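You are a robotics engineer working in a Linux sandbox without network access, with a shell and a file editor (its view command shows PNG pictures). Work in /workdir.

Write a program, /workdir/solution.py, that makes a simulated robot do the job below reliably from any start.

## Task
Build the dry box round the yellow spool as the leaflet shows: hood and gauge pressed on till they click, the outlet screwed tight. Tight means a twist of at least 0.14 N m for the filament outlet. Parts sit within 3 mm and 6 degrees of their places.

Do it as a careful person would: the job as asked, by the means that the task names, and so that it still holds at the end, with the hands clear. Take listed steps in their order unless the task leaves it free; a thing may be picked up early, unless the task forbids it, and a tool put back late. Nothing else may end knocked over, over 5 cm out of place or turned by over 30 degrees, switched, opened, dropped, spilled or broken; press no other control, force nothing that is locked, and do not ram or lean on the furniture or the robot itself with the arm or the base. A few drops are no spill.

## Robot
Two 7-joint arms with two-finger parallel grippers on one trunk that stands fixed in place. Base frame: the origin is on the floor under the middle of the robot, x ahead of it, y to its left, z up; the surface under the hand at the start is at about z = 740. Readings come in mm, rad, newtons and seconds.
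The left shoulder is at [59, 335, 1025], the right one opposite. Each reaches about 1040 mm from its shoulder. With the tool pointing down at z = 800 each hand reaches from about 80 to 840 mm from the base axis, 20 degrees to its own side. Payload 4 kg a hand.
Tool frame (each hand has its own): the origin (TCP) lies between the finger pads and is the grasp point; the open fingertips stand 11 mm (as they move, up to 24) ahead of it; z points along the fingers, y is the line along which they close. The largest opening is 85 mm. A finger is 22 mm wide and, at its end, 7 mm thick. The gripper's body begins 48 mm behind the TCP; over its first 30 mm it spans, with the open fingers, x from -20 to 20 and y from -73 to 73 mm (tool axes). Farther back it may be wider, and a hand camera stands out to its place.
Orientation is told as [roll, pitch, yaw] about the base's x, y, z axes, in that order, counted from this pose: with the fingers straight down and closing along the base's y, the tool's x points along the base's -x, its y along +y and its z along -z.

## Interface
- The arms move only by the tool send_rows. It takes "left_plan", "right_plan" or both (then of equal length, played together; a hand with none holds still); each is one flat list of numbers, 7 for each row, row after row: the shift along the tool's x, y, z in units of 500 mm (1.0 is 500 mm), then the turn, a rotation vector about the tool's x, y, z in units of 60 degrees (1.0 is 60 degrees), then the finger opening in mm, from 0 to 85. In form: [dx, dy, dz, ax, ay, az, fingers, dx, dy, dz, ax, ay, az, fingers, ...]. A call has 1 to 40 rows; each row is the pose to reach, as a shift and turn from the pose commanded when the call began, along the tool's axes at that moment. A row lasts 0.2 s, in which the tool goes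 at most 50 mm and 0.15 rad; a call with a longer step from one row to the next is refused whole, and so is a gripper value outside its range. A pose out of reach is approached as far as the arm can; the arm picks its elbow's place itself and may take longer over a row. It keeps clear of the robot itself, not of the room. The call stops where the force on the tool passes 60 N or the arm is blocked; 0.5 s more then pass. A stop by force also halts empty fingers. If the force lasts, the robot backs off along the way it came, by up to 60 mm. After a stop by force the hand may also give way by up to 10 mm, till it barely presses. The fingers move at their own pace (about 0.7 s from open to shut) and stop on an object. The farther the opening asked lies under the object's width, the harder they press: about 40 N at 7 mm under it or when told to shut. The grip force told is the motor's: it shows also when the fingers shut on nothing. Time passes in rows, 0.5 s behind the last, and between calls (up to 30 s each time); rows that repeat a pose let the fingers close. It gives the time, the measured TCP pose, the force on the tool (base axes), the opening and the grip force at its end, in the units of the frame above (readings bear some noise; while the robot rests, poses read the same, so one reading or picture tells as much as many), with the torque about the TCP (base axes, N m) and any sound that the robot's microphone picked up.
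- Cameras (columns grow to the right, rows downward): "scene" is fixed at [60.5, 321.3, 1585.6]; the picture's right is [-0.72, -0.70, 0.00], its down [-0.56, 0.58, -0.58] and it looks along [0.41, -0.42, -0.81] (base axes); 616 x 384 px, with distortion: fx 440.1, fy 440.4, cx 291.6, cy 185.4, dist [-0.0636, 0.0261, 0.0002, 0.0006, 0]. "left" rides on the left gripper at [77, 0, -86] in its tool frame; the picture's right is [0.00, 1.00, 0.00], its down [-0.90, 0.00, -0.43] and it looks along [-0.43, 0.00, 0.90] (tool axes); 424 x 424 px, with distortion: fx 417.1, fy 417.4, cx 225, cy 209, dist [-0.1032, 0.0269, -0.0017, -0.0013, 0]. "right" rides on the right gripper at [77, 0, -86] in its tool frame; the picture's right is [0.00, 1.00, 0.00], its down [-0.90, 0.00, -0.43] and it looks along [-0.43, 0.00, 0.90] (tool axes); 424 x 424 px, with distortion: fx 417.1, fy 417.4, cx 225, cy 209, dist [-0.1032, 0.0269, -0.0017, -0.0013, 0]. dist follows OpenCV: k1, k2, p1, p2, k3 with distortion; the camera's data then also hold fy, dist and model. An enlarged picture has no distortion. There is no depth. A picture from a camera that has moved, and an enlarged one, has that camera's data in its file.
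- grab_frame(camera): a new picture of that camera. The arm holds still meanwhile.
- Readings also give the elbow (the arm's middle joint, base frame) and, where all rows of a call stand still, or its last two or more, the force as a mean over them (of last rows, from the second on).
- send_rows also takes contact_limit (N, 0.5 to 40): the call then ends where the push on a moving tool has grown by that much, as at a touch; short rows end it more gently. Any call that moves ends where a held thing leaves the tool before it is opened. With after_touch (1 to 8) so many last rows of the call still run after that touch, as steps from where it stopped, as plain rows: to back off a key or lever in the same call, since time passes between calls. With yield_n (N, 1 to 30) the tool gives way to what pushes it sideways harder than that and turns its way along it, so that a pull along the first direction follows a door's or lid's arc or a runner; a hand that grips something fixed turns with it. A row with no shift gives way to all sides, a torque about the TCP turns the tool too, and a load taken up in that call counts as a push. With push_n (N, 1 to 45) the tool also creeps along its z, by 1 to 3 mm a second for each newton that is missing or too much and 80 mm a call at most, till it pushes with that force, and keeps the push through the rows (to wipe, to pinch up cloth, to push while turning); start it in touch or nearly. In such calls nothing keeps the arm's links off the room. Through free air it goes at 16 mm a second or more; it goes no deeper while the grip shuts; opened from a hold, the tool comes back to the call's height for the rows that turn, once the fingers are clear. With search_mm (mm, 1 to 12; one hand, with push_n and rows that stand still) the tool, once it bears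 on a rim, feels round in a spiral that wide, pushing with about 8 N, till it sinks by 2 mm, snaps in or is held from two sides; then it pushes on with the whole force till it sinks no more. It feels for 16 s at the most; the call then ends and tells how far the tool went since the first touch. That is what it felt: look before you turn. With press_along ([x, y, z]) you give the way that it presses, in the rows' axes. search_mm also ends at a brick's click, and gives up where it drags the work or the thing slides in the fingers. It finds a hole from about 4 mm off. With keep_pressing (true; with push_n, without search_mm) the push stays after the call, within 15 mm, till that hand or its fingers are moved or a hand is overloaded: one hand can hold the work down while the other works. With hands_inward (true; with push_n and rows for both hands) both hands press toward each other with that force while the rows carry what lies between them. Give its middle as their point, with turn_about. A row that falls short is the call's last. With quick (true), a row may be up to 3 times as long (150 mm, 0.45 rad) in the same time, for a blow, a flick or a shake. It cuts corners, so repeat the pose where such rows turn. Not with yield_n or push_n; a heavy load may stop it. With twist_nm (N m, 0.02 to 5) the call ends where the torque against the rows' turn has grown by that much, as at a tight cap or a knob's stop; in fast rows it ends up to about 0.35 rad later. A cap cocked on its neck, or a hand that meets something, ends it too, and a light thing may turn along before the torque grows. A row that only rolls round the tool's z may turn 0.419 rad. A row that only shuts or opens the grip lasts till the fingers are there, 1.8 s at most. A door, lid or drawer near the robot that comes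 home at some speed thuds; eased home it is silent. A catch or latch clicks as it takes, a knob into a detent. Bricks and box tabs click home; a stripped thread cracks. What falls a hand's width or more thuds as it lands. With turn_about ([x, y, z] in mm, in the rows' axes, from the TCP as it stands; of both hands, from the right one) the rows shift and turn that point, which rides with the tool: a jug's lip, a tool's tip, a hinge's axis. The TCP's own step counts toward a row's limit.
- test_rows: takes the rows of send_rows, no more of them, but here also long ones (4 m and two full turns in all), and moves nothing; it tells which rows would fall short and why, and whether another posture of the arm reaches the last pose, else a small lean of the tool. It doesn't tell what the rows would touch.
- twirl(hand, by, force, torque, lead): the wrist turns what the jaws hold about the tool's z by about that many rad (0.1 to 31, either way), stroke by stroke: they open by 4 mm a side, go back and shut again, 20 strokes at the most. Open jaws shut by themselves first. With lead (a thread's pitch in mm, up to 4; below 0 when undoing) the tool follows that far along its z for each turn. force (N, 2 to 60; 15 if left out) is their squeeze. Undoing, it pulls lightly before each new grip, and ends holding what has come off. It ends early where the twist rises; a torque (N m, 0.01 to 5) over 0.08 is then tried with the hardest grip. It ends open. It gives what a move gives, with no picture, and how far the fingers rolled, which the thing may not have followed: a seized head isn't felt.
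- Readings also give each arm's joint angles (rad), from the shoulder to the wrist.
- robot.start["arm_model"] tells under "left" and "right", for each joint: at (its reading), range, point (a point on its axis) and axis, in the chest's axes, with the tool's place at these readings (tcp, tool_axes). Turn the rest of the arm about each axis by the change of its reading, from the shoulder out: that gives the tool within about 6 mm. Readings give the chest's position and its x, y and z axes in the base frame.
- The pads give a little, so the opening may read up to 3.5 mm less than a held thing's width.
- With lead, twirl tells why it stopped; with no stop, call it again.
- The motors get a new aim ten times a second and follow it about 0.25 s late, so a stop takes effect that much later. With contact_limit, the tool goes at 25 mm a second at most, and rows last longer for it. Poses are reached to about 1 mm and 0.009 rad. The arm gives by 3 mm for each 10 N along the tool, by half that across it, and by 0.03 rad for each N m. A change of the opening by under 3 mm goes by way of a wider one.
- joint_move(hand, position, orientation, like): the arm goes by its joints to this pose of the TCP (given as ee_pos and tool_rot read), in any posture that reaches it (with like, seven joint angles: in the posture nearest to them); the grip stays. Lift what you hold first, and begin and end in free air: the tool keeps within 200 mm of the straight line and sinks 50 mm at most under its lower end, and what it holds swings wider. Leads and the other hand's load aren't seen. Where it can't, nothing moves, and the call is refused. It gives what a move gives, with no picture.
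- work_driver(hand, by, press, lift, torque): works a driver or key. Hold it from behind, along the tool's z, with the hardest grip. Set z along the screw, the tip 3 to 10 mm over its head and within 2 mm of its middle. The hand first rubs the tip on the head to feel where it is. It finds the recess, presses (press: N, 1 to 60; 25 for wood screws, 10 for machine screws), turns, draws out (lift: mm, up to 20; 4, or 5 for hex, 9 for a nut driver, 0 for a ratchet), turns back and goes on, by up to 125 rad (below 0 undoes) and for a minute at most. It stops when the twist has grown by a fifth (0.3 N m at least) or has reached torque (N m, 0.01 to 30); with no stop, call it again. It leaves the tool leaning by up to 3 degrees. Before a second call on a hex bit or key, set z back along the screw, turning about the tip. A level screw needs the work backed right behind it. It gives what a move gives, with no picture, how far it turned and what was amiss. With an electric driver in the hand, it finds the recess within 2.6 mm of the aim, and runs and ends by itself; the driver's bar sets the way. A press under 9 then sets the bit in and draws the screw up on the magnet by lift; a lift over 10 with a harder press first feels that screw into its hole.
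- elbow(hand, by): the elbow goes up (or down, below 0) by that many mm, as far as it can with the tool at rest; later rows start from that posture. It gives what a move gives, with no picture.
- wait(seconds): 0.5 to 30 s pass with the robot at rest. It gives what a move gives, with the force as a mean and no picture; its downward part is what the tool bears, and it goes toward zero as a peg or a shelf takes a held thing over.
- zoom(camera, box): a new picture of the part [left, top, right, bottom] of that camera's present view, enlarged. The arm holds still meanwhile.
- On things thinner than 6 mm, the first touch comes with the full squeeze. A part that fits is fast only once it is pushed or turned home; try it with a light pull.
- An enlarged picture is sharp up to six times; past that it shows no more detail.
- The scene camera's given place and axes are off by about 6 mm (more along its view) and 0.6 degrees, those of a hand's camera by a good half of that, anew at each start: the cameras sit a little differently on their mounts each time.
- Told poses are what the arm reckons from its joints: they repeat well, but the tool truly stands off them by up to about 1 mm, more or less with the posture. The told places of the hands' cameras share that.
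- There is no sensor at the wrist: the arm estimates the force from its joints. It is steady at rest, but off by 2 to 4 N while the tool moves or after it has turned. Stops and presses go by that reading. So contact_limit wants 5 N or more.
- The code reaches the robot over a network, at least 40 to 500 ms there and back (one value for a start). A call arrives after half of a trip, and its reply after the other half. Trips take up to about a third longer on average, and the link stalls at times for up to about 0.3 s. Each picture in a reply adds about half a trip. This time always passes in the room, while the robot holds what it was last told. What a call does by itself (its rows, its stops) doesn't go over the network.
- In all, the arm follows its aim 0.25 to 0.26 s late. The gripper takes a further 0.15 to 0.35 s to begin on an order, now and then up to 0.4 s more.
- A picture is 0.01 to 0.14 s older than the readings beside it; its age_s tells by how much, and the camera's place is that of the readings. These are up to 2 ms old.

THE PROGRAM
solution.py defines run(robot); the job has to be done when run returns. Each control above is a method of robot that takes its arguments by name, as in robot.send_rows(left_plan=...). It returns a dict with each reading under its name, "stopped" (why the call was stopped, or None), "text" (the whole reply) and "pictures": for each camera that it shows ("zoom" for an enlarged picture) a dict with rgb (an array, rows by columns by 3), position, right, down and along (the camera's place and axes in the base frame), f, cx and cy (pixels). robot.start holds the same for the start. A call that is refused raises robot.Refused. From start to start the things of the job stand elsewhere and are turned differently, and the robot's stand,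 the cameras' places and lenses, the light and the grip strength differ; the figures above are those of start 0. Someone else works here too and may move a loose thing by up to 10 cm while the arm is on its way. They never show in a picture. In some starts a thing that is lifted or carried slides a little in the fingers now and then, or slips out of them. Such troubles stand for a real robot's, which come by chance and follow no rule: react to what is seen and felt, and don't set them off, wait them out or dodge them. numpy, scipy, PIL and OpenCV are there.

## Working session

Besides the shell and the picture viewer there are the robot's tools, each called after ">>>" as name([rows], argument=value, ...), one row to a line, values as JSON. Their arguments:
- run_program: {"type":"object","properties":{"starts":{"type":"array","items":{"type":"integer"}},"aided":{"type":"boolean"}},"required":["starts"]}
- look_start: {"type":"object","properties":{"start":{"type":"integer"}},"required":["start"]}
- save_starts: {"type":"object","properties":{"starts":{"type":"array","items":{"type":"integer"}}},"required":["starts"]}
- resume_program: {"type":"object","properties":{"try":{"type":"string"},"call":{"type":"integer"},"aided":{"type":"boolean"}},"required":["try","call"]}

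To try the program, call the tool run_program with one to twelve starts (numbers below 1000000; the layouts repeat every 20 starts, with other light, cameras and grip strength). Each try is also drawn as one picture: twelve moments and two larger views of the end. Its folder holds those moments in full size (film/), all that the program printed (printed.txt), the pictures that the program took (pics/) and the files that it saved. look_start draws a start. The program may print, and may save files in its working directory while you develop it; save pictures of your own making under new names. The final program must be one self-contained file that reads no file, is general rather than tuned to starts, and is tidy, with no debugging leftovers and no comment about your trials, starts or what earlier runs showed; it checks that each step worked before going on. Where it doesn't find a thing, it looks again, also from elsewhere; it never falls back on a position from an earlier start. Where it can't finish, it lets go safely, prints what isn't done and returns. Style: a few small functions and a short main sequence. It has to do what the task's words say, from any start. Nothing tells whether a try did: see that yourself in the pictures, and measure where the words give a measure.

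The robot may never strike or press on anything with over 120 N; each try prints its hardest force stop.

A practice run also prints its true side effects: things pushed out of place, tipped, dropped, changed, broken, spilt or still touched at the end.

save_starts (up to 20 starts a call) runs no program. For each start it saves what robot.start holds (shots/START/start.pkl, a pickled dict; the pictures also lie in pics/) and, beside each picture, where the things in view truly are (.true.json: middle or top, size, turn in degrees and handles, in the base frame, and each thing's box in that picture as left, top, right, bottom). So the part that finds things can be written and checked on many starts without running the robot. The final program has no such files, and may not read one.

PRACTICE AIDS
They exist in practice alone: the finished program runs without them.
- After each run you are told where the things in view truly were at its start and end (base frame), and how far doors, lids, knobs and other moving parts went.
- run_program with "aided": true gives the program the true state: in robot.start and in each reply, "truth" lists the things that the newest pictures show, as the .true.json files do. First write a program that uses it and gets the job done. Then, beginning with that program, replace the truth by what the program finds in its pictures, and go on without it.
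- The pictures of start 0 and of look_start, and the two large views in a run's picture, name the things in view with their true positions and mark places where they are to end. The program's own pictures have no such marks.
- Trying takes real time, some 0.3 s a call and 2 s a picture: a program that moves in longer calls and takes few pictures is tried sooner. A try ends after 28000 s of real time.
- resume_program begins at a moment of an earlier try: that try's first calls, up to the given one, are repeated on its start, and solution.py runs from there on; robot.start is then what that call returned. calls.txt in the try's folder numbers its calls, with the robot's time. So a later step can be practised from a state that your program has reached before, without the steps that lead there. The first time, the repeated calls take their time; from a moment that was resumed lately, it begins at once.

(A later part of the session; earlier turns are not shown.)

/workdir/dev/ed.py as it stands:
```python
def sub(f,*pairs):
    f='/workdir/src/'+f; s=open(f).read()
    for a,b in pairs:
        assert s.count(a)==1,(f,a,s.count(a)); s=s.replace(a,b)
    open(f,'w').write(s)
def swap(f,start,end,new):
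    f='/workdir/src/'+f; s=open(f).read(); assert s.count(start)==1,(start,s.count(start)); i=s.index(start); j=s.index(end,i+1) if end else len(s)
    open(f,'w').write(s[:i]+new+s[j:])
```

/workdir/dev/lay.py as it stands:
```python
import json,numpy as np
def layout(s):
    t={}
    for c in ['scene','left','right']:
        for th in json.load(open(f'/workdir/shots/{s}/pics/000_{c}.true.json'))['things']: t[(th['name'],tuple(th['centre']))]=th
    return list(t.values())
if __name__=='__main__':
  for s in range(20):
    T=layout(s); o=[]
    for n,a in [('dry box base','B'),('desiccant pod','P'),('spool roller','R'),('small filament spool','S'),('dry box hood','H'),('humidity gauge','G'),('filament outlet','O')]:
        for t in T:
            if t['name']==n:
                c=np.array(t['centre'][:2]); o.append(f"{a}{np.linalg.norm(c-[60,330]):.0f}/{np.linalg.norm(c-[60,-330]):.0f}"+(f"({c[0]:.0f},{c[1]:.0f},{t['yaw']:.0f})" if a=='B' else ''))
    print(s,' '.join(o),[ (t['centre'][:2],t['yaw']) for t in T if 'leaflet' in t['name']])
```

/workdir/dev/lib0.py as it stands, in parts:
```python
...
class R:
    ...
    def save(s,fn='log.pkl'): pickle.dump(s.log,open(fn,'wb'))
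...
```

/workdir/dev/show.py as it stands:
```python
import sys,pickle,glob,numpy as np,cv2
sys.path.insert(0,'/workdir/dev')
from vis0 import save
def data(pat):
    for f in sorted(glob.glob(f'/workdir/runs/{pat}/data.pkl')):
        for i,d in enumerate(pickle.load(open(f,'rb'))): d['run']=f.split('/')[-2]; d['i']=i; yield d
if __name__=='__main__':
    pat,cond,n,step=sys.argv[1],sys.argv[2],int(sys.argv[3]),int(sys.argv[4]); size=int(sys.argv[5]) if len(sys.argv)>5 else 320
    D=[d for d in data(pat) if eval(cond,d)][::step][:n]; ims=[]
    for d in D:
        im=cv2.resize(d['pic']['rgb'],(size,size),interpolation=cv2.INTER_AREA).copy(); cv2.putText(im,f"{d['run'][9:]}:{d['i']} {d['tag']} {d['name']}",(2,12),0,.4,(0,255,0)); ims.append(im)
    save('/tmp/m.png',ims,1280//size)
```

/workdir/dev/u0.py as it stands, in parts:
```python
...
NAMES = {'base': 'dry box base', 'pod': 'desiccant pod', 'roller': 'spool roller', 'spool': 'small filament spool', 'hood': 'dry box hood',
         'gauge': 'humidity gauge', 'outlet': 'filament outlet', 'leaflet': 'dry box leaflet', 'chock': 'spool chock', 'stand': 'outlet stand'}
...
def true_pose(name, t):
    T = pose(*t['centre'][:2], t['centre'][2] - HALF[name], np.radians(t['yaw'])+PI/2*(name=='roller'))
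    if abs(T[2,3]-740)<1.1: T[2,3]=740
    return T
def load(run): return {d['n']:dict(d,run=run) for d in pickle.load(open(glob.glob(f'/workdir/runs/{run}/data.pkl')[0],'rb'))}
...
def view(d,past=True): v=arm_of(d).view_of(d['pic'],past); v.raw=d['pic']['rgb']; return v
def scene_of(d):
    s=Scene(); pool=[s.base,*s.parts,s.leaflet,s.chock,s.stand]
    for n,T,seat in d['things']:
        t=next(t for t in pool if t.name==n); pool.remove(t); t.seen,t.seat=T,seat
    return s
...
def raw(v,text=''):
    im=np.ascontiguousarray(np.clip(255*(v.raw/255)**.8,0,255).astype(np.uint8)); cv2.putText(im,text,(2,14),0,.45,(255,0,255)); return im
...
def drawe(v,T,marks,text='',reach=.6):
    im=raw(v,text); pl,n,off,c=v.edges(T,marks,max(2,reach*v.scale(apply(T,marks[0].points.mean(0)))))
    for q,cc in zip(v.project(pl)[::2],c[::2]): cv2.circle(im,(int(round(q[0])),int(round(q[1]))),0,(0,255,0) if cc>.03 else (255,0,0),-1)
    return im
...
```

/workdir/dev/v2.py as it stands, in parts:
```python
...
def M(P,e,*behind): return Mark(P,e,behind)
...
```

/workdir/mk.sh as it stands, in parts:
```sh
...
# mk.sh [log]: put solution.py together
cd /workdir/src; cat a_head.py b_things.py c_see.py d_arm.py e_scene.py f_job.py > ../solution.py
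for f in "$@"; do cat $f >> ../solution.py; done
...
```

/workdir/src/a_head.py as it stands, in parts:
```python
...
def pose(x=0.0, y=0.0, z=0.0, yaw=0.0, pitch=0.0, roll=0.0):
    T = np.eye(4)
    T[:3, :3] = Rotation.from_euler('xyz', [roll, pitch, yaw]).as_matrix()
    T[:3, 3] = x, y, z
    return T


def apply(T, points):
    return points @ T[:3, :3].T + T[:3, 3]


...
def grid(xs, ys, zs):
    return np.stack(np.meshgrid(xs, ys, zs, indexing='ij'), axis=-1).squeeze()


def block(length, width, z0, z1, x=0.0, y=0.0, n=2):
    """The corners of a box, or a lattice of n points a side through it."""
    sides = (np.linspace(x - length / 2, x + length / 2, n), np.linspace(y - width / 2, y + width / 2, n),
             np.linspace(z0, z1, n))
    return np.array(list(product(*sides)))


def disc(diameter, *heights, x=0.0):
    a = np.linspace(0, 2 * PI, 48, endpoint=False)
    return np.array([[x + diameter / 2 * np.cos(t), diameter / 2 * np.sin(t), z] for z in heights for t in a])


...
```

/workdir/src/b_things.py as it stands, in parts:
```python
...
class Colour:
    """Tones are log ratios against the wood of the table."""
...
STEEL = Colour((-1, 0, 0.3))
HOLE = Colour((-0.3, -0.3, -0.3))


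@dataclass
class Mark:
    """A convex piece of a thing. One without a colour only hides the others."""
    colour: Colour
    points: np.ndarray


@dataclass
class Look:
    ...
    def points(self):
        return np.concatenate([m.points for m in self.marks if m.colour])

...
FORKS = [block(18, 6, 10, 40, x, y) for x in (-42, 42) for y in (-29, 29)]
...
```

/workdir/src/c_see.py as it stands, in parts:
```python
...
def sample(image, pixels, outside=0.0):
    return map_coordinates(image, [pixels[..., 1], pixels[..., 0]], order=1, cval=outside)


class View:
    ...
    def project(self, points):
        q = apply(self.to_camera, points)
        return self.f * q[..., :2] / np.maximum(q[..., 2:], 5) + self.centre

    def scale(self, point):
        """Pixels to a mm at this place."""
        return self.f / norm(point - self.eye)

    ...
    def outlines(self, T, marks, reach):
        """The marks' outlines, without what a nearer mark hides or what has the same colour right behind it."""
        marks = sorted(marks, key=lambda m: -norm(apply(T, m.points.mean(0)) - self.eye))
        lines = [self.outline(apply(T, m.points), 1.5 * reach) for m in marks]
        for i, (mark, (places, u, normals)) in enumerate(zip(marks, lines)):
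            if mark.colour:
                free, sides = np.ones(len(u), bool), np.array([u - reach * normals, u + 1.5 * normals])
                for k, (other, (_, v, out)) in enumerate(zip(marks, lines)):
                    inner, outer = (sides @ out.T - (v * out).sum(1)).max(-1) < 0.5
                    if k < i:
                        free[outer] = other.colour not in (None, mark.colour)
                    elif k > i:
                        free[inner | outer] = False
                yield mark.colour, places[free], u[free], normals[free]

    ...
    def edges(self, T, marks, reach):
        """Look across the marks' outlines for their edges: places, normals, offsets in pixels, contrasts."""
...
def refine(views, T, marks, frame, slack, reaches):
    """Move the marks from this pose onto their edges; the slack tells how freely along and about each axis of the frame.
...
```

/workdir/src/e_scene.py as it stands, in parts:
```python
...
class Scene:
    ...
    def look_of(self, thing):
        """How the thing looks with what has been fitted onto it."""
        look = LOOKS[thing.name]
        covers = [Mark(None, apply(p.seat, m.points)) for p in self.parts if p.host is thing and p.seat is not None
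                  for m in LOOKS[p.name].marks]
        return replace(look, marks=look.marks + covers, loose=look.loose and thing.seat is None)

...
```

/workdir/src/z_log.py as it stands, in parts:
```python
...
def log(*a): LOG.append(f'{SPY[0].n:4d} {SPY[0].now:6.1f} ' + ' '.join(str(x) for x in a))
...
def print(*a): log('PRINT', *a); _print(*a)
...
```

```bash
cd /workdir; ls runs | tail -20; for s in 2 6 15; do echo == $s; grep -E "base" runs/035_start$s/log.txt | cut -c1-135 | head -24; done
```

```text
027_start12
027_start2
028_start5
029_start5
030_start5
031_start12
032_start11
033_start1
033_start2
033_start5
033_start7
034_start1
035_start15
035_start16
035_start18
035_start19
035_start2
035_start5
035_start6
035_start7
== 2
  28   41.9    examine base 0.72 [516 -27 760] yaw 87 tilt 0 ERR [-2.6  1.4  0. ] 0.3 truetilt 0
  56   89.3    track base True 0.47 [516 -28 760] yaw 87 tilt 0 ERR [-2.8 -0.6 -0. ] 0.0 truetilt 0
  70  107.8    track base True 0.51 [515 -29 760] yaw 87 tilt 0 ERR [-3.1  0.2 -0. ] 0.1 truetilt 0
  84  138.9    track base True 0.50 [515 -27 760] yaw 87 tilt 0 ERR [-3.1  1.8  0. ] 0.3 truetilt 0
  98  156.4    track base False 0.32 [515 -27 760] yaw 88 tilt 0 ERR [-3.   0.9  0. ] 0.5 truetilt 0
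  99  156.4    examine base 0.89 [515 -27 760] yaw 88 tilt 0 ERR [-2.9  1.2  0. ] 0.5 truetilt 0
 102  159.9    track base True 0.65 [515 -27 760] yaw 87 tilt 0 ERR [-3.3  0.8  1. ] 0.5 truetilt 0
 116  177.2    track base True 0.58 [515 -27 760] yaw 87 tilt 0 ERR [-3.3  0.9  1.1] 0.4 truetilt 0
 125  188.5    track base True 0.70 [515 -27 760] yaw 88 tilt 0 ERR [-2.1  0.8  1.4] 0.5 truetilt 0
 173  260.6    track base False 0.37 [515 -27 760] yaw 87 tilt 0 ERR [-1.7  0.9 -0. ] 0.5 truetilt 0
 174  260.6    examine base 0.90 [515 -27 760] yaw 87 tilt 0 ERR [-1.7  1.1  0. ] 0.5 truetilt 0
 177  264.1    track base True 0.53 [515 -27 760] yaw 88 tilt 0 ERR [-2.1  0.5 -0. ] 0.6 truetilt 0
 191  282.2    track base True 0.42 [515 -27 760] yaw 88 tilt 0 ERR [-1.8  1.1  0. ] 0.6 truetilt 0
 205  299.7    track base True 0.48 [515 -26 760] yaw 88 tilt 0 ERR [-1.9  1.5  0.6] -0.2 truetilt 0
 215  312.4    track base True 0.66 [515 -27 760] yaw 88 tilt 0 ERR [-1.6  1.4  1.1] -0.2 truetilt 0
 243  357.4    track base False 0.37 [515 -26 760] yaw 88 tilt 0 ERR [-2.6  1.5  0. ] -0.1 truetilt 0
 244  357.4    examine base 0.87 [515 -27 760] yaw 88 tilt 0 ERR [-2.6  1.4  0. ] -0.1 truetilt 0
 247  360.9    track base True 0.47 [515 -27 760] yaw 88 tilt 0 ERR [-2.5  0.9  0. ] -0.1 truetilt 0
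 261  378.9    track base False 0.39 [515 -27 760] yaw 88 tilt 0 ERR [-1.8  1.3 -0. ] 0.1 truetilt 0
 262  378.9    examine base 0.90 [515 -27 760] yaw 88 tilt 0 ERR [-1.7  1.4  0. ] 0.1 truetilt 0
 265  382.4    track base True 0.53 [515 -27 760] yaw 88 tilt 0 ERR [-2.2  1.   0.7] -0.0 truetilt 0
 278  398.2    track base True 0.57 [515 -27 760] yaw 88 tilt 0 ERR [-2.9  0.7  0.9] 0.0 truetilt 0
 287  409.4    track base True 0.65 [515 -27 760] yaw 88 tilt 0 ERR [-2.6  1.   1.7] -0.0 truetilt 0
 318  457.2    track base False 0.35 [515 -27 760] yaw 88 tilt 0 ERR [-2.8  1.1  0. ] -0.1 truetilt 0
== 6
  28   55.4    examine base 0.78 [503  17 760] yaw 109 tilt 0 ERR [-1.1  4.5  0. ] 0.3 truetilt 0
  64  112.0    track base False 0.25 [502  16 760] yaw 109 tilt 0 ERR [-1.3  3.5 -0. ] 0.2 truetilt 0
  65  112.0    examine base 0.66 [503  16 760] yaw 109 tilt 0 ERR [-1.5  3.2  0. ] 0.2 truetilt 0
  67  112.0    examine base 0.66 [503  16 760] yaw 109 tilt 0 ERR [-1.5  3.3 -0. ] 0.2 truetilt 0
  70  116.9    track base True 0.46 [503  18 760] yaw 109 tilt 0 ERR [-0.8  5.4  0. ] 0.3 truetilt 0
  81  130.9    track base False 0.39 [503  18 760] yaw 109 tilt 0 ERR [-1.   5.1 -0. ] 0.2 truetilt 0
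  82  130.9    examine base 0.77 [503  18 760] yaw 109 tilt 0 ERR [-1.5  5.  -0. ] 0.2 truetilt 0
  85  134.4    track base True 0.51 [503  18 760] yaw 109 tilt 0 ERR [-0.8  5.1 -0. ] 0.2 truetilt 0
  96  148.3    track base True 0.40 [502  19 760] yaw 109 tilt 0 ERR [-1.2  5.6 -0. ] 0.2 truetilt 0
 107  163.0    track base False 0.30 [503  18 760] yaw 109 tilt 0 ERR [-0.9  5.2  0. ] 0.2 truetilt 0
 108  163.0    examine base 0.98 [504  14 760] yaw 109 tilt 0 ERR [0.2 0.5 0. ] 0.2 truetilt 0
 111  166.7    track base False 0.25 [505  13 760] yaw 109 tilt 0 ERR [0.6 0.4 0. ] 0.2 truetilt 0
 112  166.7    examine base 0.79 [503  16 760] yaw 109 tilt 0 ERR [-0.5  3.4  0. ] 0.2 truetilt 0
 115  170.3    track base False 0.39 [504  13 760] yaw 108 tilt 0 ERR [ 0.3 -0.1  0. ] -0.8 truetilt 0
 116  170.3    examine base 0.69 [504  13 760] yaw 108 tilt 0 ERR [ 0.2 -0.1  0. ] -0.8 truetilt 0
 118  170.3    examine base 0.69 [504  13 760] yaw 108 tilt 0 ERR [ 0.3 -0.3 -0. ] -0.8 truetilt 0
 132  196.0    examine base 0.73 [501  16 760] yaw 109 tilt 0 ERR [-2.9  3.2  0. ] 0.2 truetilt 0
 132  196.0 PRINT Trouble with the pod: the base was not where it had been
 144  217.1    track base False 0.31 [503  17 760] yaw 109 tilt 0 ERR [-0.5  3.8 -0. ] 0.2 truetilt 0
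 145  217.1    examine base 0.66 [503  16 760] yaw 109 tilt 0 ERR [-0.7  3.1  0. ] 0.2 truetilt 0
 147  217.1    examine base 0.98 [504  14 760] yaw 109 tilt 0 ERR [0.3 0.6 0. ] 0.2 truetilt 0
 150  222.0    track base False 0.28 [504  13 760] yaw 109 tilt 0 ERR [0.2 0.4 0. ] 0.2 truetilt 0
 151  222.0    examine base 0.87 [503  18 760] yaw 109 tilt 0 ERR [-1.4  5.2  0. ] 0.2 truetilt 0
 154  225.8    track base False 0.13 [502  18 760] yaw 108 tilt 0 ERR [-1.2  5.5  0. ] -0.9 truetilt 0
== 15
  28   47.2    examine base 0.77 [537  38 760] yaw 112 tilt 0 ERR [ 0.  -1.1 -0. ] 0.3 truetilt 0
  57  103.8    track base True 0.45 [534  39 760] yaw 113 tilt 0 ERR [-3.1  0.7 -0. ] 0.6 truetilt 0
  69  118.8    track base True 0.58 [532  39 760] yaw 113 tilt 0 ERR [-3.7  0.3 -0. ] 0.7 truetilt 0
  80  132.4    track base True 0.59 [532  39 760] yaw 113 tilt 0 ERR [-3.4  0.3 -0. ] 0.8 truetilt 0
  91  146.5    track base True 0.62 [528  39 760] yaw 113 tilt 0 ERR [-3.7  0.3 -0. ] -0.1 truetilt 0
 122  191.9    track base True 0.62 [527  39 760] yaw 113 tilt 0 ERR [-3.7  0.5  0. ] -0.1 truetilt 0
 134  206.7    track base True 0.62 [528  40 760] yaw 113 tilt 0 ERR [-3.4 -0.2  0. ] -0.0 truetilt 0
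 145  220.4    track base True 0.63 [528  42 760] yaw 113 tilt 0 ERR [-3.2 -0.  -0. ] -0.0 truetilt 0
 154  231.1    track base True 0.61 [528  41 760] yaw 113 tilt 0 ERR [-3.  -0.3  0. ] -0.0 truetilt 0
 181  270.4    track base True 0.61 [528  41 760] yaw 113 tilt 0 ERR [-3.2 -0.4 -0. ] -0.0 truetilt 0
 192  283.4    track base True 0.59 [528  43 760] yaw 113 tilt 0 ERR [-3.4  0.5 -0. ] -0.0 truetilt 0
 204  297.3    track base True 0.64 [527  44 760] yaw 113 tilt 0 ERR [-3.4 -0.4 -0. ] -0.1 truetilt 0
 214  309.6    track base True 0.58 [526  45 760] yaw 113 tilt 0 ERR [-3.2 -0.1 -0. ] 0.0 truetilt 0
 243  351.8    track base True 0.60 [527  46 760] yaw 113 tilt 0 ERR [-3.4 -0.1 -0. ] 0.0 truetilt 0
 254  364.4    track base True 0.56 [527  47 760] yaw 113 tilt 0 ERR [-3.3 -0.  -0. ] -0.0 truetilt 0
 266  378.5    track base True 0.61 [527  49 760] yaw 113 tilt 0 ERR [-3.3  0.2 -0. ] 0.1 truetilt 0
 276  390.7    track base True 0.64 [526  50 760] yaw 113 tilt 0 ERR [-3.5 -0.4 -0. ] 0.1 truetilt 0
 305  433.1    track base True 0.63 [526  52 760] yaw 113 tilt 0 ERR [-2.6  0.4  0. ] -0.0 truetilt 0
 317  447.9    track base True 0.65 [527  53 760] yaw 113 tilt 0 ERR [-3.3 -0.4 -0. ] -0.1 truetilt 0
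 328  460.9    track base True 0.63 [527  55 760] yaw 113 tilt 0 ERR [-3.1  0.3 -0. ] -0.2 truetilt 0
 338  473.4    track base True 0.63 [526  56 760] yaw 113 tilt 0 ERR [-3.3  0.3 -0. ] -0.0 truetilt 0
 368  518.7    track base True 0.62 [526  57 760] yaw 113 tilt 0 ERR [-2.7  0.2  0. ] -0.1 truetilt 0
 379  531.3    track base True 0.57 [526  59 760] yaw 113 tilt 0 ERR [-3.5  0.1 -0. ] -0.2 truetilt 0
 390  543.7    track base True 0.65 [527  60 760] yaw 113 tilt 0 ERR [-3.3 -0.3 -0. ] 0.7 truetilt 0
```

```bash
cd /workdir/dev; cat > x1.py <<'E'
from u0 import *
ims=[]
for run,n in (('035_start2',84),('035_start2',98),('035_start6',64),('035_start6',70),('035_start15',57),('035_start15',69)):
    D=load(run); d=D[n]; v=view(d); t=[t for t in d['truth'] if t['name']==NAMES['base']][0]
    T=true_pose('base',t); s=scene_of(d)
    ims.append(drawe(v,T,s.look_of(s.base).marks,f'{run} {n}'))
    print(v.raw.shape, t)
save('/tmp/m.png',ims,3)
E
python x1.py
```

```text
(424, 424, 3) {'name': 'dry box base', 'centre': [518.0, -29.0, 760.0], 'size': [168.0, 84.0, 40.0], 'yaw': -93.0, 'tilt': 0, 'foot_top_z': [740.0, 780.0]}
(424, 424, 3) {'name': 'dry box base', 'centre': [518.0, -28.0, 760.0], 'size': [168.0, 84.0, 40.0], 'yaw': -93.0, 'tilt': 0, 'foot_top_z': [740.0, 780.0]}
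(424, 424, 3) {'name': 'dry box base', 'centre': [504.0, 13.0, 760.0], 'size': [168.0, 84.0, 40.0], 'yaw': -71.0, 'tilt': 0, 'foot_top_z': [740.0, 780.0]}
(424, 424, 3) {'name': 'dry box base', 'centre': [504.0, 13.0, 760.0], 'size': [168.0, 84.0, 40.0], 'yaw': -71.0, 'tilt': 0, 'foot_top_z': [740.0, 780.0]}
(424, 424, 3) {'name': 'dry box base', 'centre': [537.0, 39.0, 760.0], 'size': [168.0, 84.0, 40.0], 'yaw': 112.0, 'tilt': 0, 'foot_top_z': [740.0, 780.0]}
(424, 424, 3) {'name': 'dry box base', 'centre': [536.0, 39.0, 760.0], 'size': [168.0, 84.0, 40.0], 'yaw': 112.0, 'tilt': 0, 'foot_top_z': [740.0, 780.0]}
```

View /tmp/m.png

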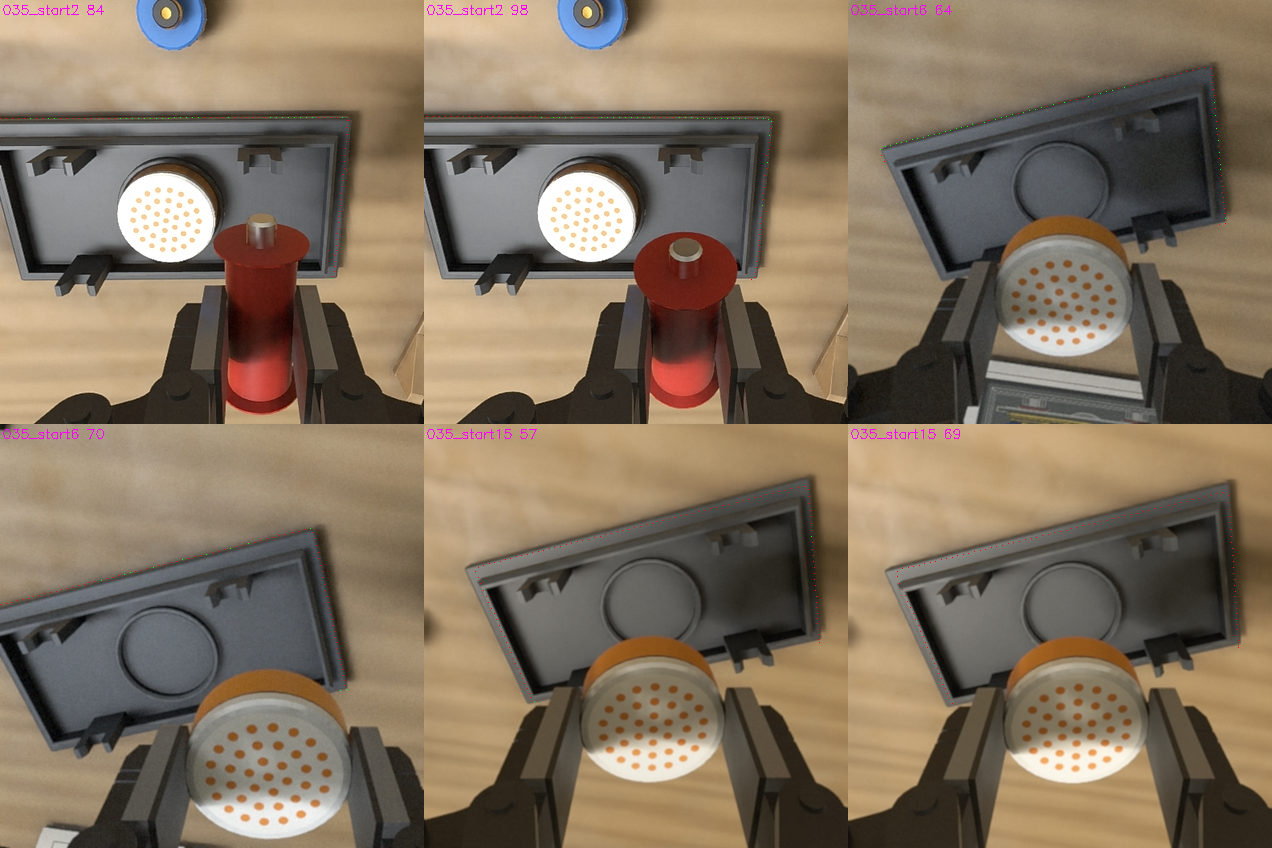

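```bash
cd /workdir/dev; cat > x2.py <<'E'
from u0 import *
ims=[]
for run,n in (('035_start2',99),('035_start6',108),('035_start15',28),('035_start6',82)):
    D=load(run); d=D[n]; v=view(d); 
    im=np.clip(255*(v.raw/255)**.6,0,255).astype(np.uint8)
    ims.append(cv2.resize(im,(636,636),interpolation=cv2.INTER_CUBIC))
save('/tmp/m.png',ims,2)
E
python x2.py; ls; cat w9.py w0.py
```

```text
d_see_old.py
dbg.py
e1.py
e10.py
e11.py
e12.py
e13.py
e14.py
e15.py
e2.py
e3.py
e4.py
e5.py
e6.py
e7.py
e8.py
e9.py
ed.py
fake.py
lay.py
lib0.py
show.py
t1.py
t2.py
t3.py
t4.py
t5.py
t6.py
t7.py
t8.py
t9.py
u0.py
u1.py
v1.py
v2.py
v3.py
v4.py
v5.py
v6.py
vis0.py
w0.py
w1.py
w10.py
w11.py
w12.py
w13.py
w14.py
w15.py
w16.py
w17.py
w18.py
w2.py
w3.py
w4.py
w5.py
w6.py
w7.py
w8.py
w9.py
why.py
x1.py
x2.py
x3.py
x4.py
x_head.py
exec(open('/workdir/dev/w0.py').read())
from dataclasses import replace
def tune(sights,make,p0,slack,reach=1.0,rounds=5):
    p=np.array(p0,float); Ts=[T for v,T in sights]
    for it in range(rounds):
        marks=make(p); A=np.zeros((len(p),len(p))); b=np.zeros(len(p)); rs=[]
        for i,(v,_) in enumerate(sights):
            Ts[i]=T=refine([v],Ts[i],marks,pose(*apply(Ts[i],marks[0].points.mean(0))),slack,(2,1) if it==0 else (1,))[1]
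            sc=v.scale(apply(T,marks[0].points.mean(0))); pl,n,off,c=v.edges(T,marks,max(2,reach*sc)); u=v.project(pl)
            if len(u)<10: continue
            def support(ms,TT):
                U=[v.project(apply(TT,m.points)) for m in ms if m.colour]; U0=[v.project(apply(T,m.points)) for m in marks if m.colour]
                h0=np.array([(n@x.T).max(1) for x in U0]); k=abs(h0-(u*n).sum(1)).argmin(0); return (np.array([(n@x.T).max(1) for x in U])-h0)[k,np.arange(len(u))]
            Jp=np.transpose([support(make(p+.05*e),T)/.05 for e in np.eye(len(p))]); Jx=np.transpose([support(marks,pose(*T[:3,3])@M@pose(*-T[:3,3])@T)/.05 for M in (pose(.05),pose(0,.05),pose(yaw=.0005))])
            w=c**2/(c**2+.001)/(1+(off/sc/.4)**2)/sc**2*min(1,sc/2)**2; H=np.linalg.inv((Jx.T*w)@Jx+1e-3*np.eye(3)); P=lambda Y:Y-Jx@H@(Jx.T*w)@Y
            A+=(P(Jp).T*w)@P(Jp); b+=(P(Jp).T*w)@P(off); rs+=list((abs(off)/sc)[c>.05])
        p+=np.linalg.solve(A+3*np.eye(len(p)),b); print(p,'+-',np.sqrt(np.diag(np.linalg.inv(A+1e-3*np.eye(len(p)))))*.4,'median res %.3f'%np.median(rs))
    return p,Ts
if __name__=='__main__':
    S=[]
    for d in D:
        if d['run']>'03' or d['tag'] not in('near','far') and not(d['tag']=='survey' and d['i']<16) or d['load'] not in(None,'pod','roller','spool') or not d['load'] and d['tag']!='survey' and d['name'] not in('pod','roller'): continue
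        t=[t for t in d['truth'] if t['name']==NAMES['base']]
        if not t: continue
        v=view(d); X=true_pose('base',t[0]); u=v.project(X[:3,3])
        if (u<50).any() or (u>374).any(): continue
        if d['load']: v.hide(v.hand@d['grip'],[m.points for m in LOOKS[d['load']].marks])
        S.append((v,X))
    cov=LOOKS['base'].marks[1:]
    make=lambda p:[Mark(DARK,np.r_[block(p[0],p[1],p[2],p[3]-p[4]),block(p[0]-2*p[4],p[1]-2*p[4],p[3],p[3]),block(p[0]-2*p[2],p[1]-2*p[2],0,0)]),*cov]
    print(len(S)); p,Ts=tune(S,make,[167,83,1,10,1],[8,8,1e-3,1e-4,1e-4,.2],rounds=6)
    E=np.array([((T-X)[:3,3]@v.hand[:3,:3])[:2] for (v,X),T in zip(S,Ts) if v.scale(X[:3,3])>1.4]); print(len(E),E.mean(0),E.std(0),abs(E).max(0))
import sys,pickle,time,types,os
sys.path.insert(0,'/workdir/dev')
from show import data
from vis0 import save
for f in ('a_head','b_things','c_see','d_arm','e_scene','f_job'): exec(open(f'/workdir/src/{f}.py').read())
np.set_printoptions(precision=2,suppress=True,linewidth=200)
NAMES = {'base': 'dry box base', 'pod': 'desiccant pod', 'roller': 'spool roller', 'spool': 'small filament spool', 'hood': 'dry box hood',
         'gauge': 'humidity gauge', 'outlet': 'filament outlet', 'leaflet': 'dry box leaflet', 'chock': 'spool chock', 'stand': 'outlet stand'}
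HALF={'base':20,'pod':9,'roller':13,'spool':70,'hood':100,'gauge':9.5,'outlet':14,'leaflet':133,'stand':7,'chock':13}
def true_pose(name, t):
    yaw = np.radians(t['yaw'])+PI/2*(name=='roller')
    T = pose(*t['centre'][:2], t['centre'][2] - HALF[name], yaw)
    if name in('base','pod','roller','gauge','outlet','stand') and abs(T[2,3]-740)<1.1: T[2,3]=740
    return T @ pose(y=-96) if name == 'leaflet' else T
CAL=pickle.load(open('/tmp/cal.pkl','rb'))
for a,b in (('031_start12','026_start12'),('032_start11','026_start11')): CAL[a,'right']=CAL[b,'right']
D=list(data('02[56]*'))+list(data('03[12]*')); WOOD={}
for d in D:
    if d['tag']=='survey': WOOD.setdefault((d['run'],d['hand']),[]).append(d['pic']['rgb'][90:300:3,100:320:3].reshape(-1,3))
for k,v in WOOD.items():
    v=np.concatenate(v[:2]).astype(float); r=v[:,0]/(v[:,2]+1); WOOD[k]=np.median(v[(r>1.3)&(r<2.6)],0)
def view(d):
    H=d['T'].copy(); H[:3,:3]=np.transpose([d['pic'][k] for k in ('right','down','along')])@CAMERA[:3,:3].T
    v=View(d['pic'],H,CAL[d['run'],d['hand']],WOOD[d['run'],d['hand']]); v.raw=d['pic']['rgb']
    v.hide(H,[Mark(None,b) for b in hand_blocks(d['width'])[:6]]); return v
def drawm(v,T,marks,im=None,col=(0,255,0),text=''):
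    im=np.ascontiguousarray(np.clip(255*(v.raw/255)**.8,0,255).astype(np.uint8)) if im is None else im
    r=max(1.7,.8*v.scale(apply(T,marks[0].points.mean(0))))
    for c,_,u,n in v.outlines(T,marks,r):
        fit,shade=v.map(c); a=sample(fit,u-r*n); b=np.clip((sample(shade,u-r*n,-9)-sample(shade,u+r*n,9))/.25,0,1); h=sample(v.hidden,u,1)
        for p,x,y,z in zip(u,a,b,h): cv2.circle(im,(int(np.clip(p[0],-999,999)),int(np.clip(p[1],-999,999))),1,(128,128,128) if z>.5 else (255,0,0) if x<.5 else (0,0,255) if y<.5 else (0,255,0),-1)
    cv2.putText(im,text,(2,14),0,.45,(255,0,255)); return im
from lay import layout
def leaflet(d):
    lf=Thing('leaflet'); ts=[t for t in layout(int(d['run'].split('start')[1])%20)+[t for e in D if e['run']==d['run'] for t in e['truth']] if 'leaflet' in t['name']]
    lf.T=true_pose('leaflet',ts[0]) if ts else pose(790,0,740,-PI/2); return lf

def crop(im,v,T,look,size=320):
    u=v.project(apply(T,np.concatenate([m.points for m in look.marks]))); c=(u.min(0)+u.max(0))/2; r=min(np.ptp(u,axis=0).max()*.6+4,212); c=np.clip(c,r,424-r)
    return cv2.resize(im[int(c[1]-r):int(c[1]+r),int(c[0]-r):int(c[0]+r)],(size,size),interpolation=cv2.INTER_NEAREST)
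def shown(v,T,look,text):
    im=crop(drawm(v,T,look.marks),v,T,look); cv2.putText(im,text,(2,14),0,.45,(255,0,255)); return im
def heldview(d):
    v=view(d); v.hidden[:]=0; v.hide(v.hand,[b for i,b in enumerate(hand_blocks(d['width'])[:6])]); return v
```

View /tmp/m.png

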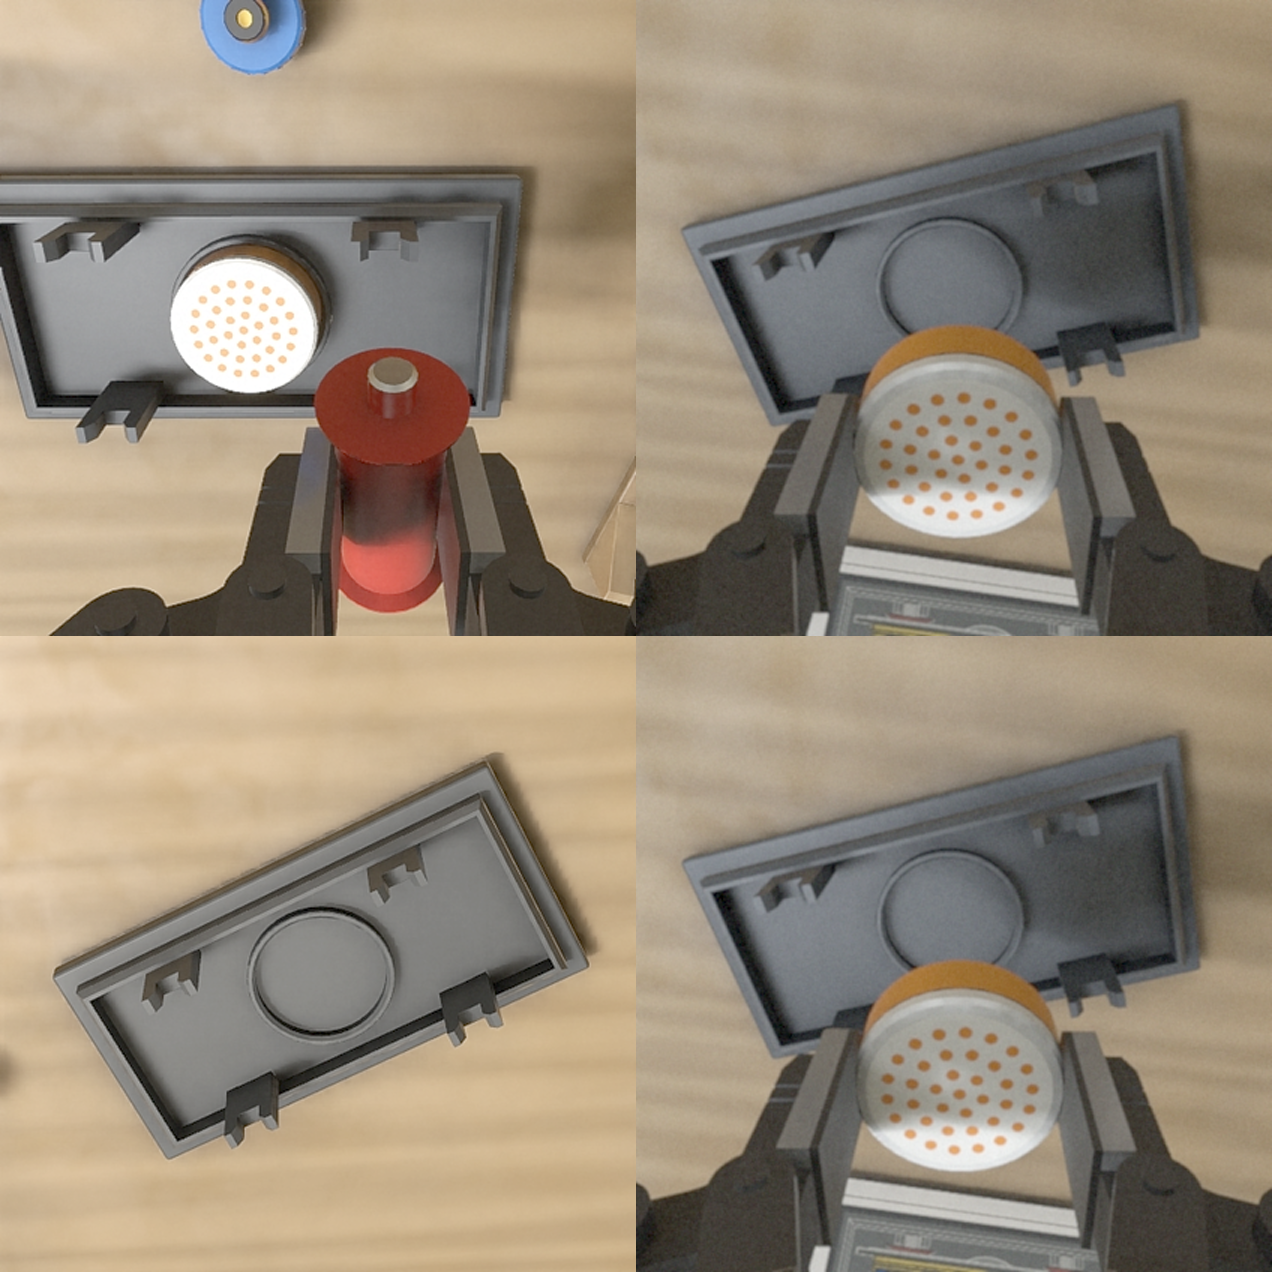

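```bash
cd /workdir/dev; python - <<'E'
from ed import *
sub('b_things.py',('''    colour: Colour
    points: np.ndarray

''','''    colour: Colour
    points: np.ndarray
    layer: int = 0          # marks of a lower layer always lie behind

'''),("HOLE = Colour((-0.3, -0.3, -0.3))\n","HOLE = Colour((-0.3, -0.3, -0.3))\nRIDGE = Colour((0.3, 0.3, 0.3))\n"))
sub('c_see.py',("key=lambda m: -norm(apply(T, m.points.mean(0)) - self.eye))","key=lambda m: (m.layer, -norm(apply(T, m.points.mean(0)) - self.eye)))"))
E
cat > y0.py <<'E'
from u0 import *
RUNS=[os.path.basename(os.path.dirname(p)) for p in sorted(glob.glob('/workdir/runs/03[3-9]*/data.pkl')+glob.glob('/workdir/runs/0[4-9]*/data.pkl'))]
def logged(run,key):
    return [int(l.split()[0]) for l in open(f'/workdir/runs/{run}/log.txt') if key in l]
def sights(key,name,runs=None):
    for run in runs or RUNS:
        try: D=load(run)
        except Exception as e: continue
        for n in logged(run,key):
            if n in D:
                d=D[n]; t=[t for t in d['truth'] if t['name']==NAMES[name]]
                if t: yield d,true_pose(name,t[0])
def tune(sights,make,p0,slack,reach=1.0,rounds=5):
    p=np.array(p0,float); Ts=[s[1] for s in sights]
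    for it in range(rounds):
        A=np.zeros((len(p),len(p))); b=np.zeros(len(p)); rs=[]
        for i,(v,_,cov) in enumerate(sights):
            marks=make(p)+cov
            Ts[i]=T=refine([v],Ts[i],marks,pose(*apply(Ts[i],marks[0].points.mean(0))),slack,(1,))[1]
            sc=v.scale(apply(T,marks[0].points.mean(0))); pl,n,off,c=v.edges(T,marks,max(2,reach*sc)); u=v.project(pl)
            if len(u)<10: continue
            def support(ms,TT):
                U=[v.project(apply(TT,m.points)) for m in ms if m.colour]; U0=[v.project(apply(T,m.points)) for m in marks if m.colour]
                h0=np.array([(n@x.T).max(1) for x in U0]); k=abs(h0-(u*n).sum(1)).argmin(0); return (np.array([(n@x.T).max(1) for x in U])-h0)[k,np.arange(len(u))]
            Jp=np.transpose([support(make(p+.05*e),T)/.05 for e in np.eye(len(p))]); Jx=np.transpose([support(marks,pose(*T[:3,3])@M@pose(*-T[:3,3])@T)/.05 for M in (pose(.05),pose(0,.05),pose(yaw=.0005))])
            w=c**2/(c**2+.001)/(1+(off/sc/.4)**2)/sc**2*min(1,sc/2)**2; H=np.linalg.inv((Jx.T*w)@Jx+1e-3*np.eye(3)); P=lambda Y:Y-Jx@H@(Jx.T*w)@Y
            A+=(P(Jp).T*w)@P(Jp); b+=(P(Jp).T*w)@P(off); rs+=list((abs(off)/sc)[c>.05])
        p+=np.linalg.solve(A+3*np.eye(len(p)),b); print(p,'+-',np.sqrt(np.diag(np.linalg.inv(A+1e-3*np.eye(len(p)))))*.4,'median res %.3f'%np.median(rs))
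    return p,Ts
E
cat > y1.py <<'E'
from y0 import *
D=load('035_start15'); ims=[]
for run,n in (('035_start15',28),('035_start2',99),('035_start6',108)):
  d=load(run)[n]; v=view(d); T=true_pose('base',[t for t in d['truth'] if t['name']==NAMES['base']][0])
  for z in (19,):
    P=grid(np.arange(-90,90,1/7),np.arange(-50,50,1/7),z); u=v.project(apply(T,P)); im=np.dstack([sample(v.raw[...,c].astype(float),u) for c in range(3)]).transpose(1,0,2)
    im=np.ascontiguousarray(np.clip(255*(im/200)**.6,0,255).astype(np.uint8))
    for x in range(-90,90,10): cv2.line(im,((x+90)*7,345),((x+90)*7,355),(255,0,0))
    for y in range(-50,50,10): cv2.line(im,(625,(y+50)*7),(635,(y+50)*7),(255,0,0))
    cv2.rectangle(im,((90-77)*7,(50-35)*7),((90+77)*7,(50+35)*7),(0,255,0))
    ims.append(im)
cv2.imwrite('/tmp/m.png',np.vstack(ims[:2])[...,::-1])
E
python y1.py
```

```text
(no output)
```

View /tmp/m.png

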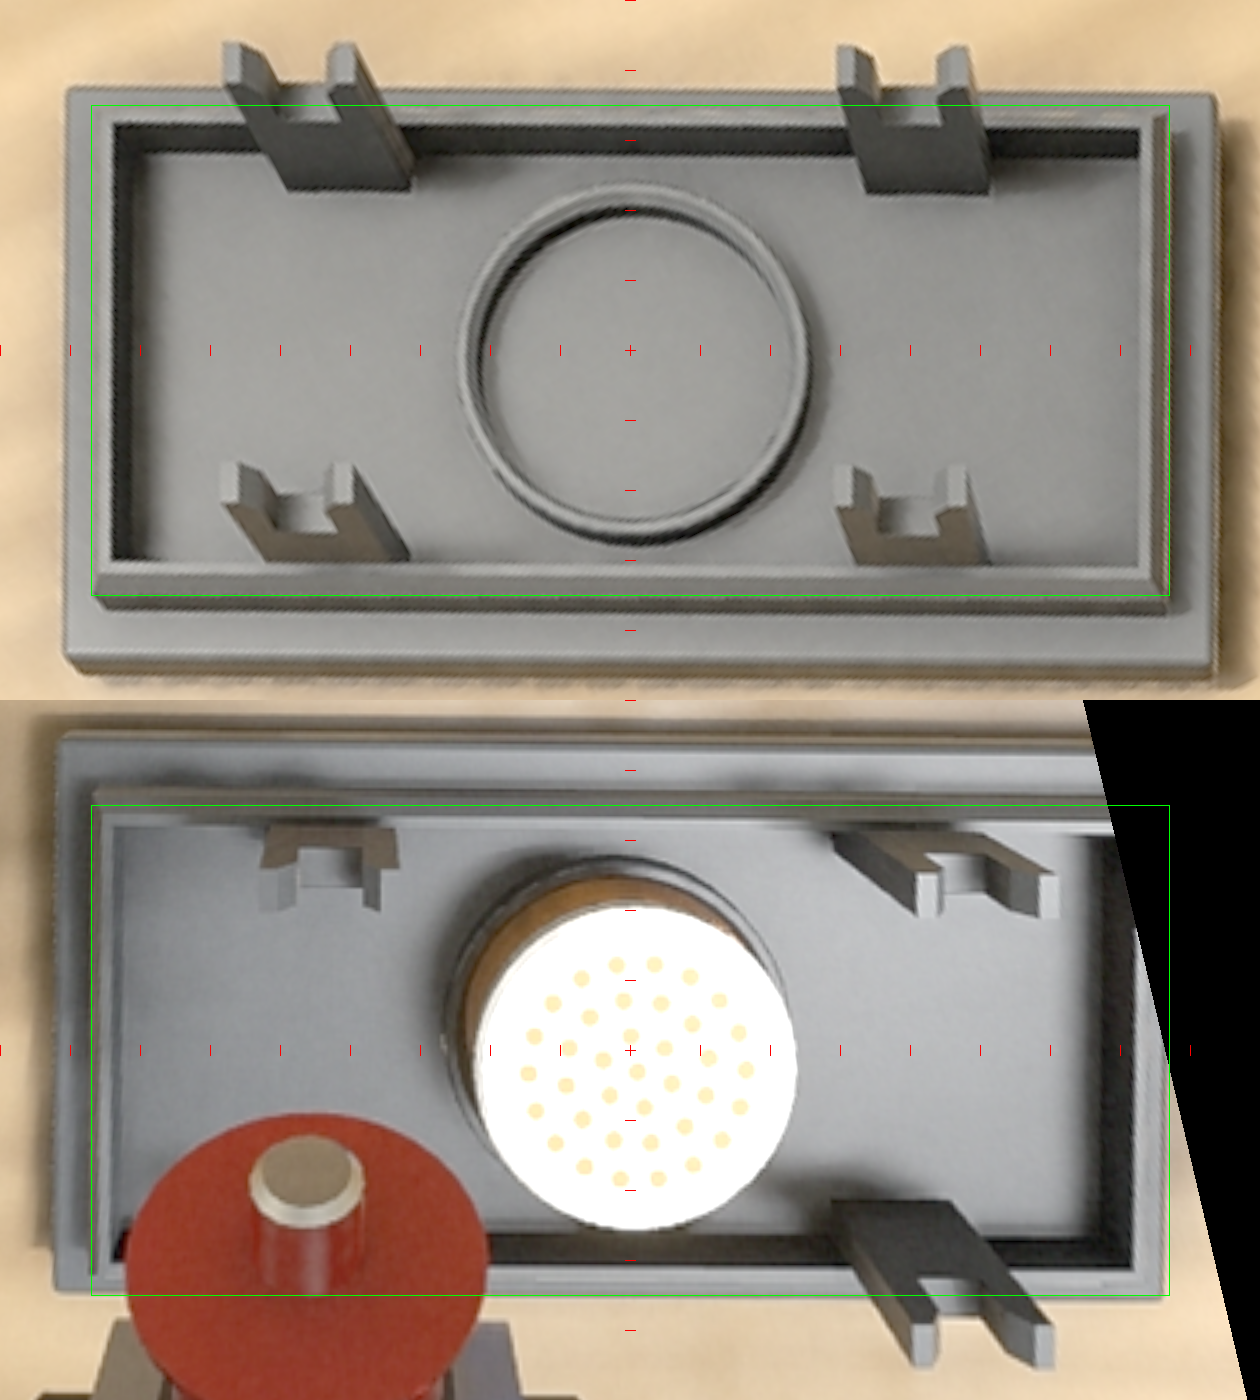

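```bash
cd /workdir/dev; cat > y2.py <<'E'
from y0 import *
S=[]
for key in ('track base','examine base'):
  for d,T in sights(key,'base'):
    v=view(d); s=scene_of(d); cov=s.look_of(s.base).marks[6:]
    if v.scale(T[:3,3])>1.2: S.append((v,T,cov,d['run'],d['n'],d['load']))
import collections; print(len(S),collections.Counter((s[3],s[5]) for s in S))
# thin out
seen=collections.Counter(); out=[]
for s in S:
    seen[s[3],s[5]]+=1
    if seen[s[3],s[5]]<=5: out.append(s)
for s in out: s[0].maps={}
pickle.dump([(r,n) for *_,r,n,l in out],open('/tmp/base_list.pkl','wb')); print(len(out))
def make(p):
    L,W,t,z,di,do,zr=p
    return [Mark(RIDGE,block(L+2*t,t,z,z,0,s*(W+t)/2),-1) for s in (-1,1)]+[Mark(RIDGE,block(t,W+2*t,z,z,s*(L+t)/2),-1) for s in (-1,1)]+[Mark(RIDGE,disc(do,zr),-2),Mark(HOLE,disc(di,zr),-1)]+[Mark(None,b) for b in FORKS]
tune([s[:3] for s in out[::2]],make,[146.5,63,1.6,18,46.5,49.5,15],[8,8,1e-3,1e-4,1e-4,.2],reach=.8,rounds=7)
E
time python y2.py
```

```text
209 Counter({('035_start6', 'pod'): 75, ('035_start2', 'roller'): 32, ('035_start15', 'pod'): 28, ('034_start1', None): 11, ('035_start19', None): 10, ('035_start5', None): 5, ('035_start7', None): 5, ('035_start6', None): 5, ('035_start5', 'hood'): 4, ('035_start18', None): 4, ('035_start7', 'spool'): 3, ('035_start16', None): 3, ('034_start1', 'roller'): 2, ('035_start19', 'roller'): 2, ('035_start19', 'spool'): 2, ('035_start19', 'hood'): 2, ('035_start2', None): 2, ('035_start5', 'roller'): 2, ('035_start7', 'roller'): 2, ('034_start1', 'pod'): 1, ('034_start1', 'spool'): 1, ('035_start16', 'pod'): 1, ('035_start19', 'pod'): 1, ('035_start2', 'pod'): 1, ('035_start5', 'pod'): 1, ('035_start5', 'spool'): 1, ('035_start7', 'pod'): 1, ('035_start7', 'hood'): 1, ('035_start15', None): 1})
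78
[146.6   62.86   1.68  18.43  46.8   49.87  14.9 ] +- [0.06 0.04 0.02 0.11 0.05 0.04 0.13] median res 0.086
[146.65  62.77   1.71  18.83  47.18  50.2   14.8 ] +- [0.05 0.03 0.02 0.08 0.04 0.03 0.1 ] median res 0.090
[146.64  62.73   1.71  19.08  47.4   50.36  14.81] +- [0.04 0.03 0.01 0.07 0.03 0.03 0.08] median res 0.080
[146.59  62.7    1.72  19.25  47.46  50.41  14.91] +- [0.04 0.03 0.01 0.07 0.03 0.03 0.08] median res 0.071
[146.57  62.69   1.72  19.37  47.47  50.42  15.01] +- [0.04 0.03 0.02 0.07 0.03 0.02 0.08] median res 0.071
[146.56  62.69   1.71  19.44  47.47  50.42  15.08] +- [0.04 0.03 0.01 0.07 0.03 0.02 0.08] median res 0.073
[146.54  62.68   1.72  19.47  47.47  50.42  15.11] +- [0.04 0.03 0.02 0.06 0.03 0.02 0.08] median res 0.072
real	0m12.567s
user	0m18.758s
sys	0m1.862s
```

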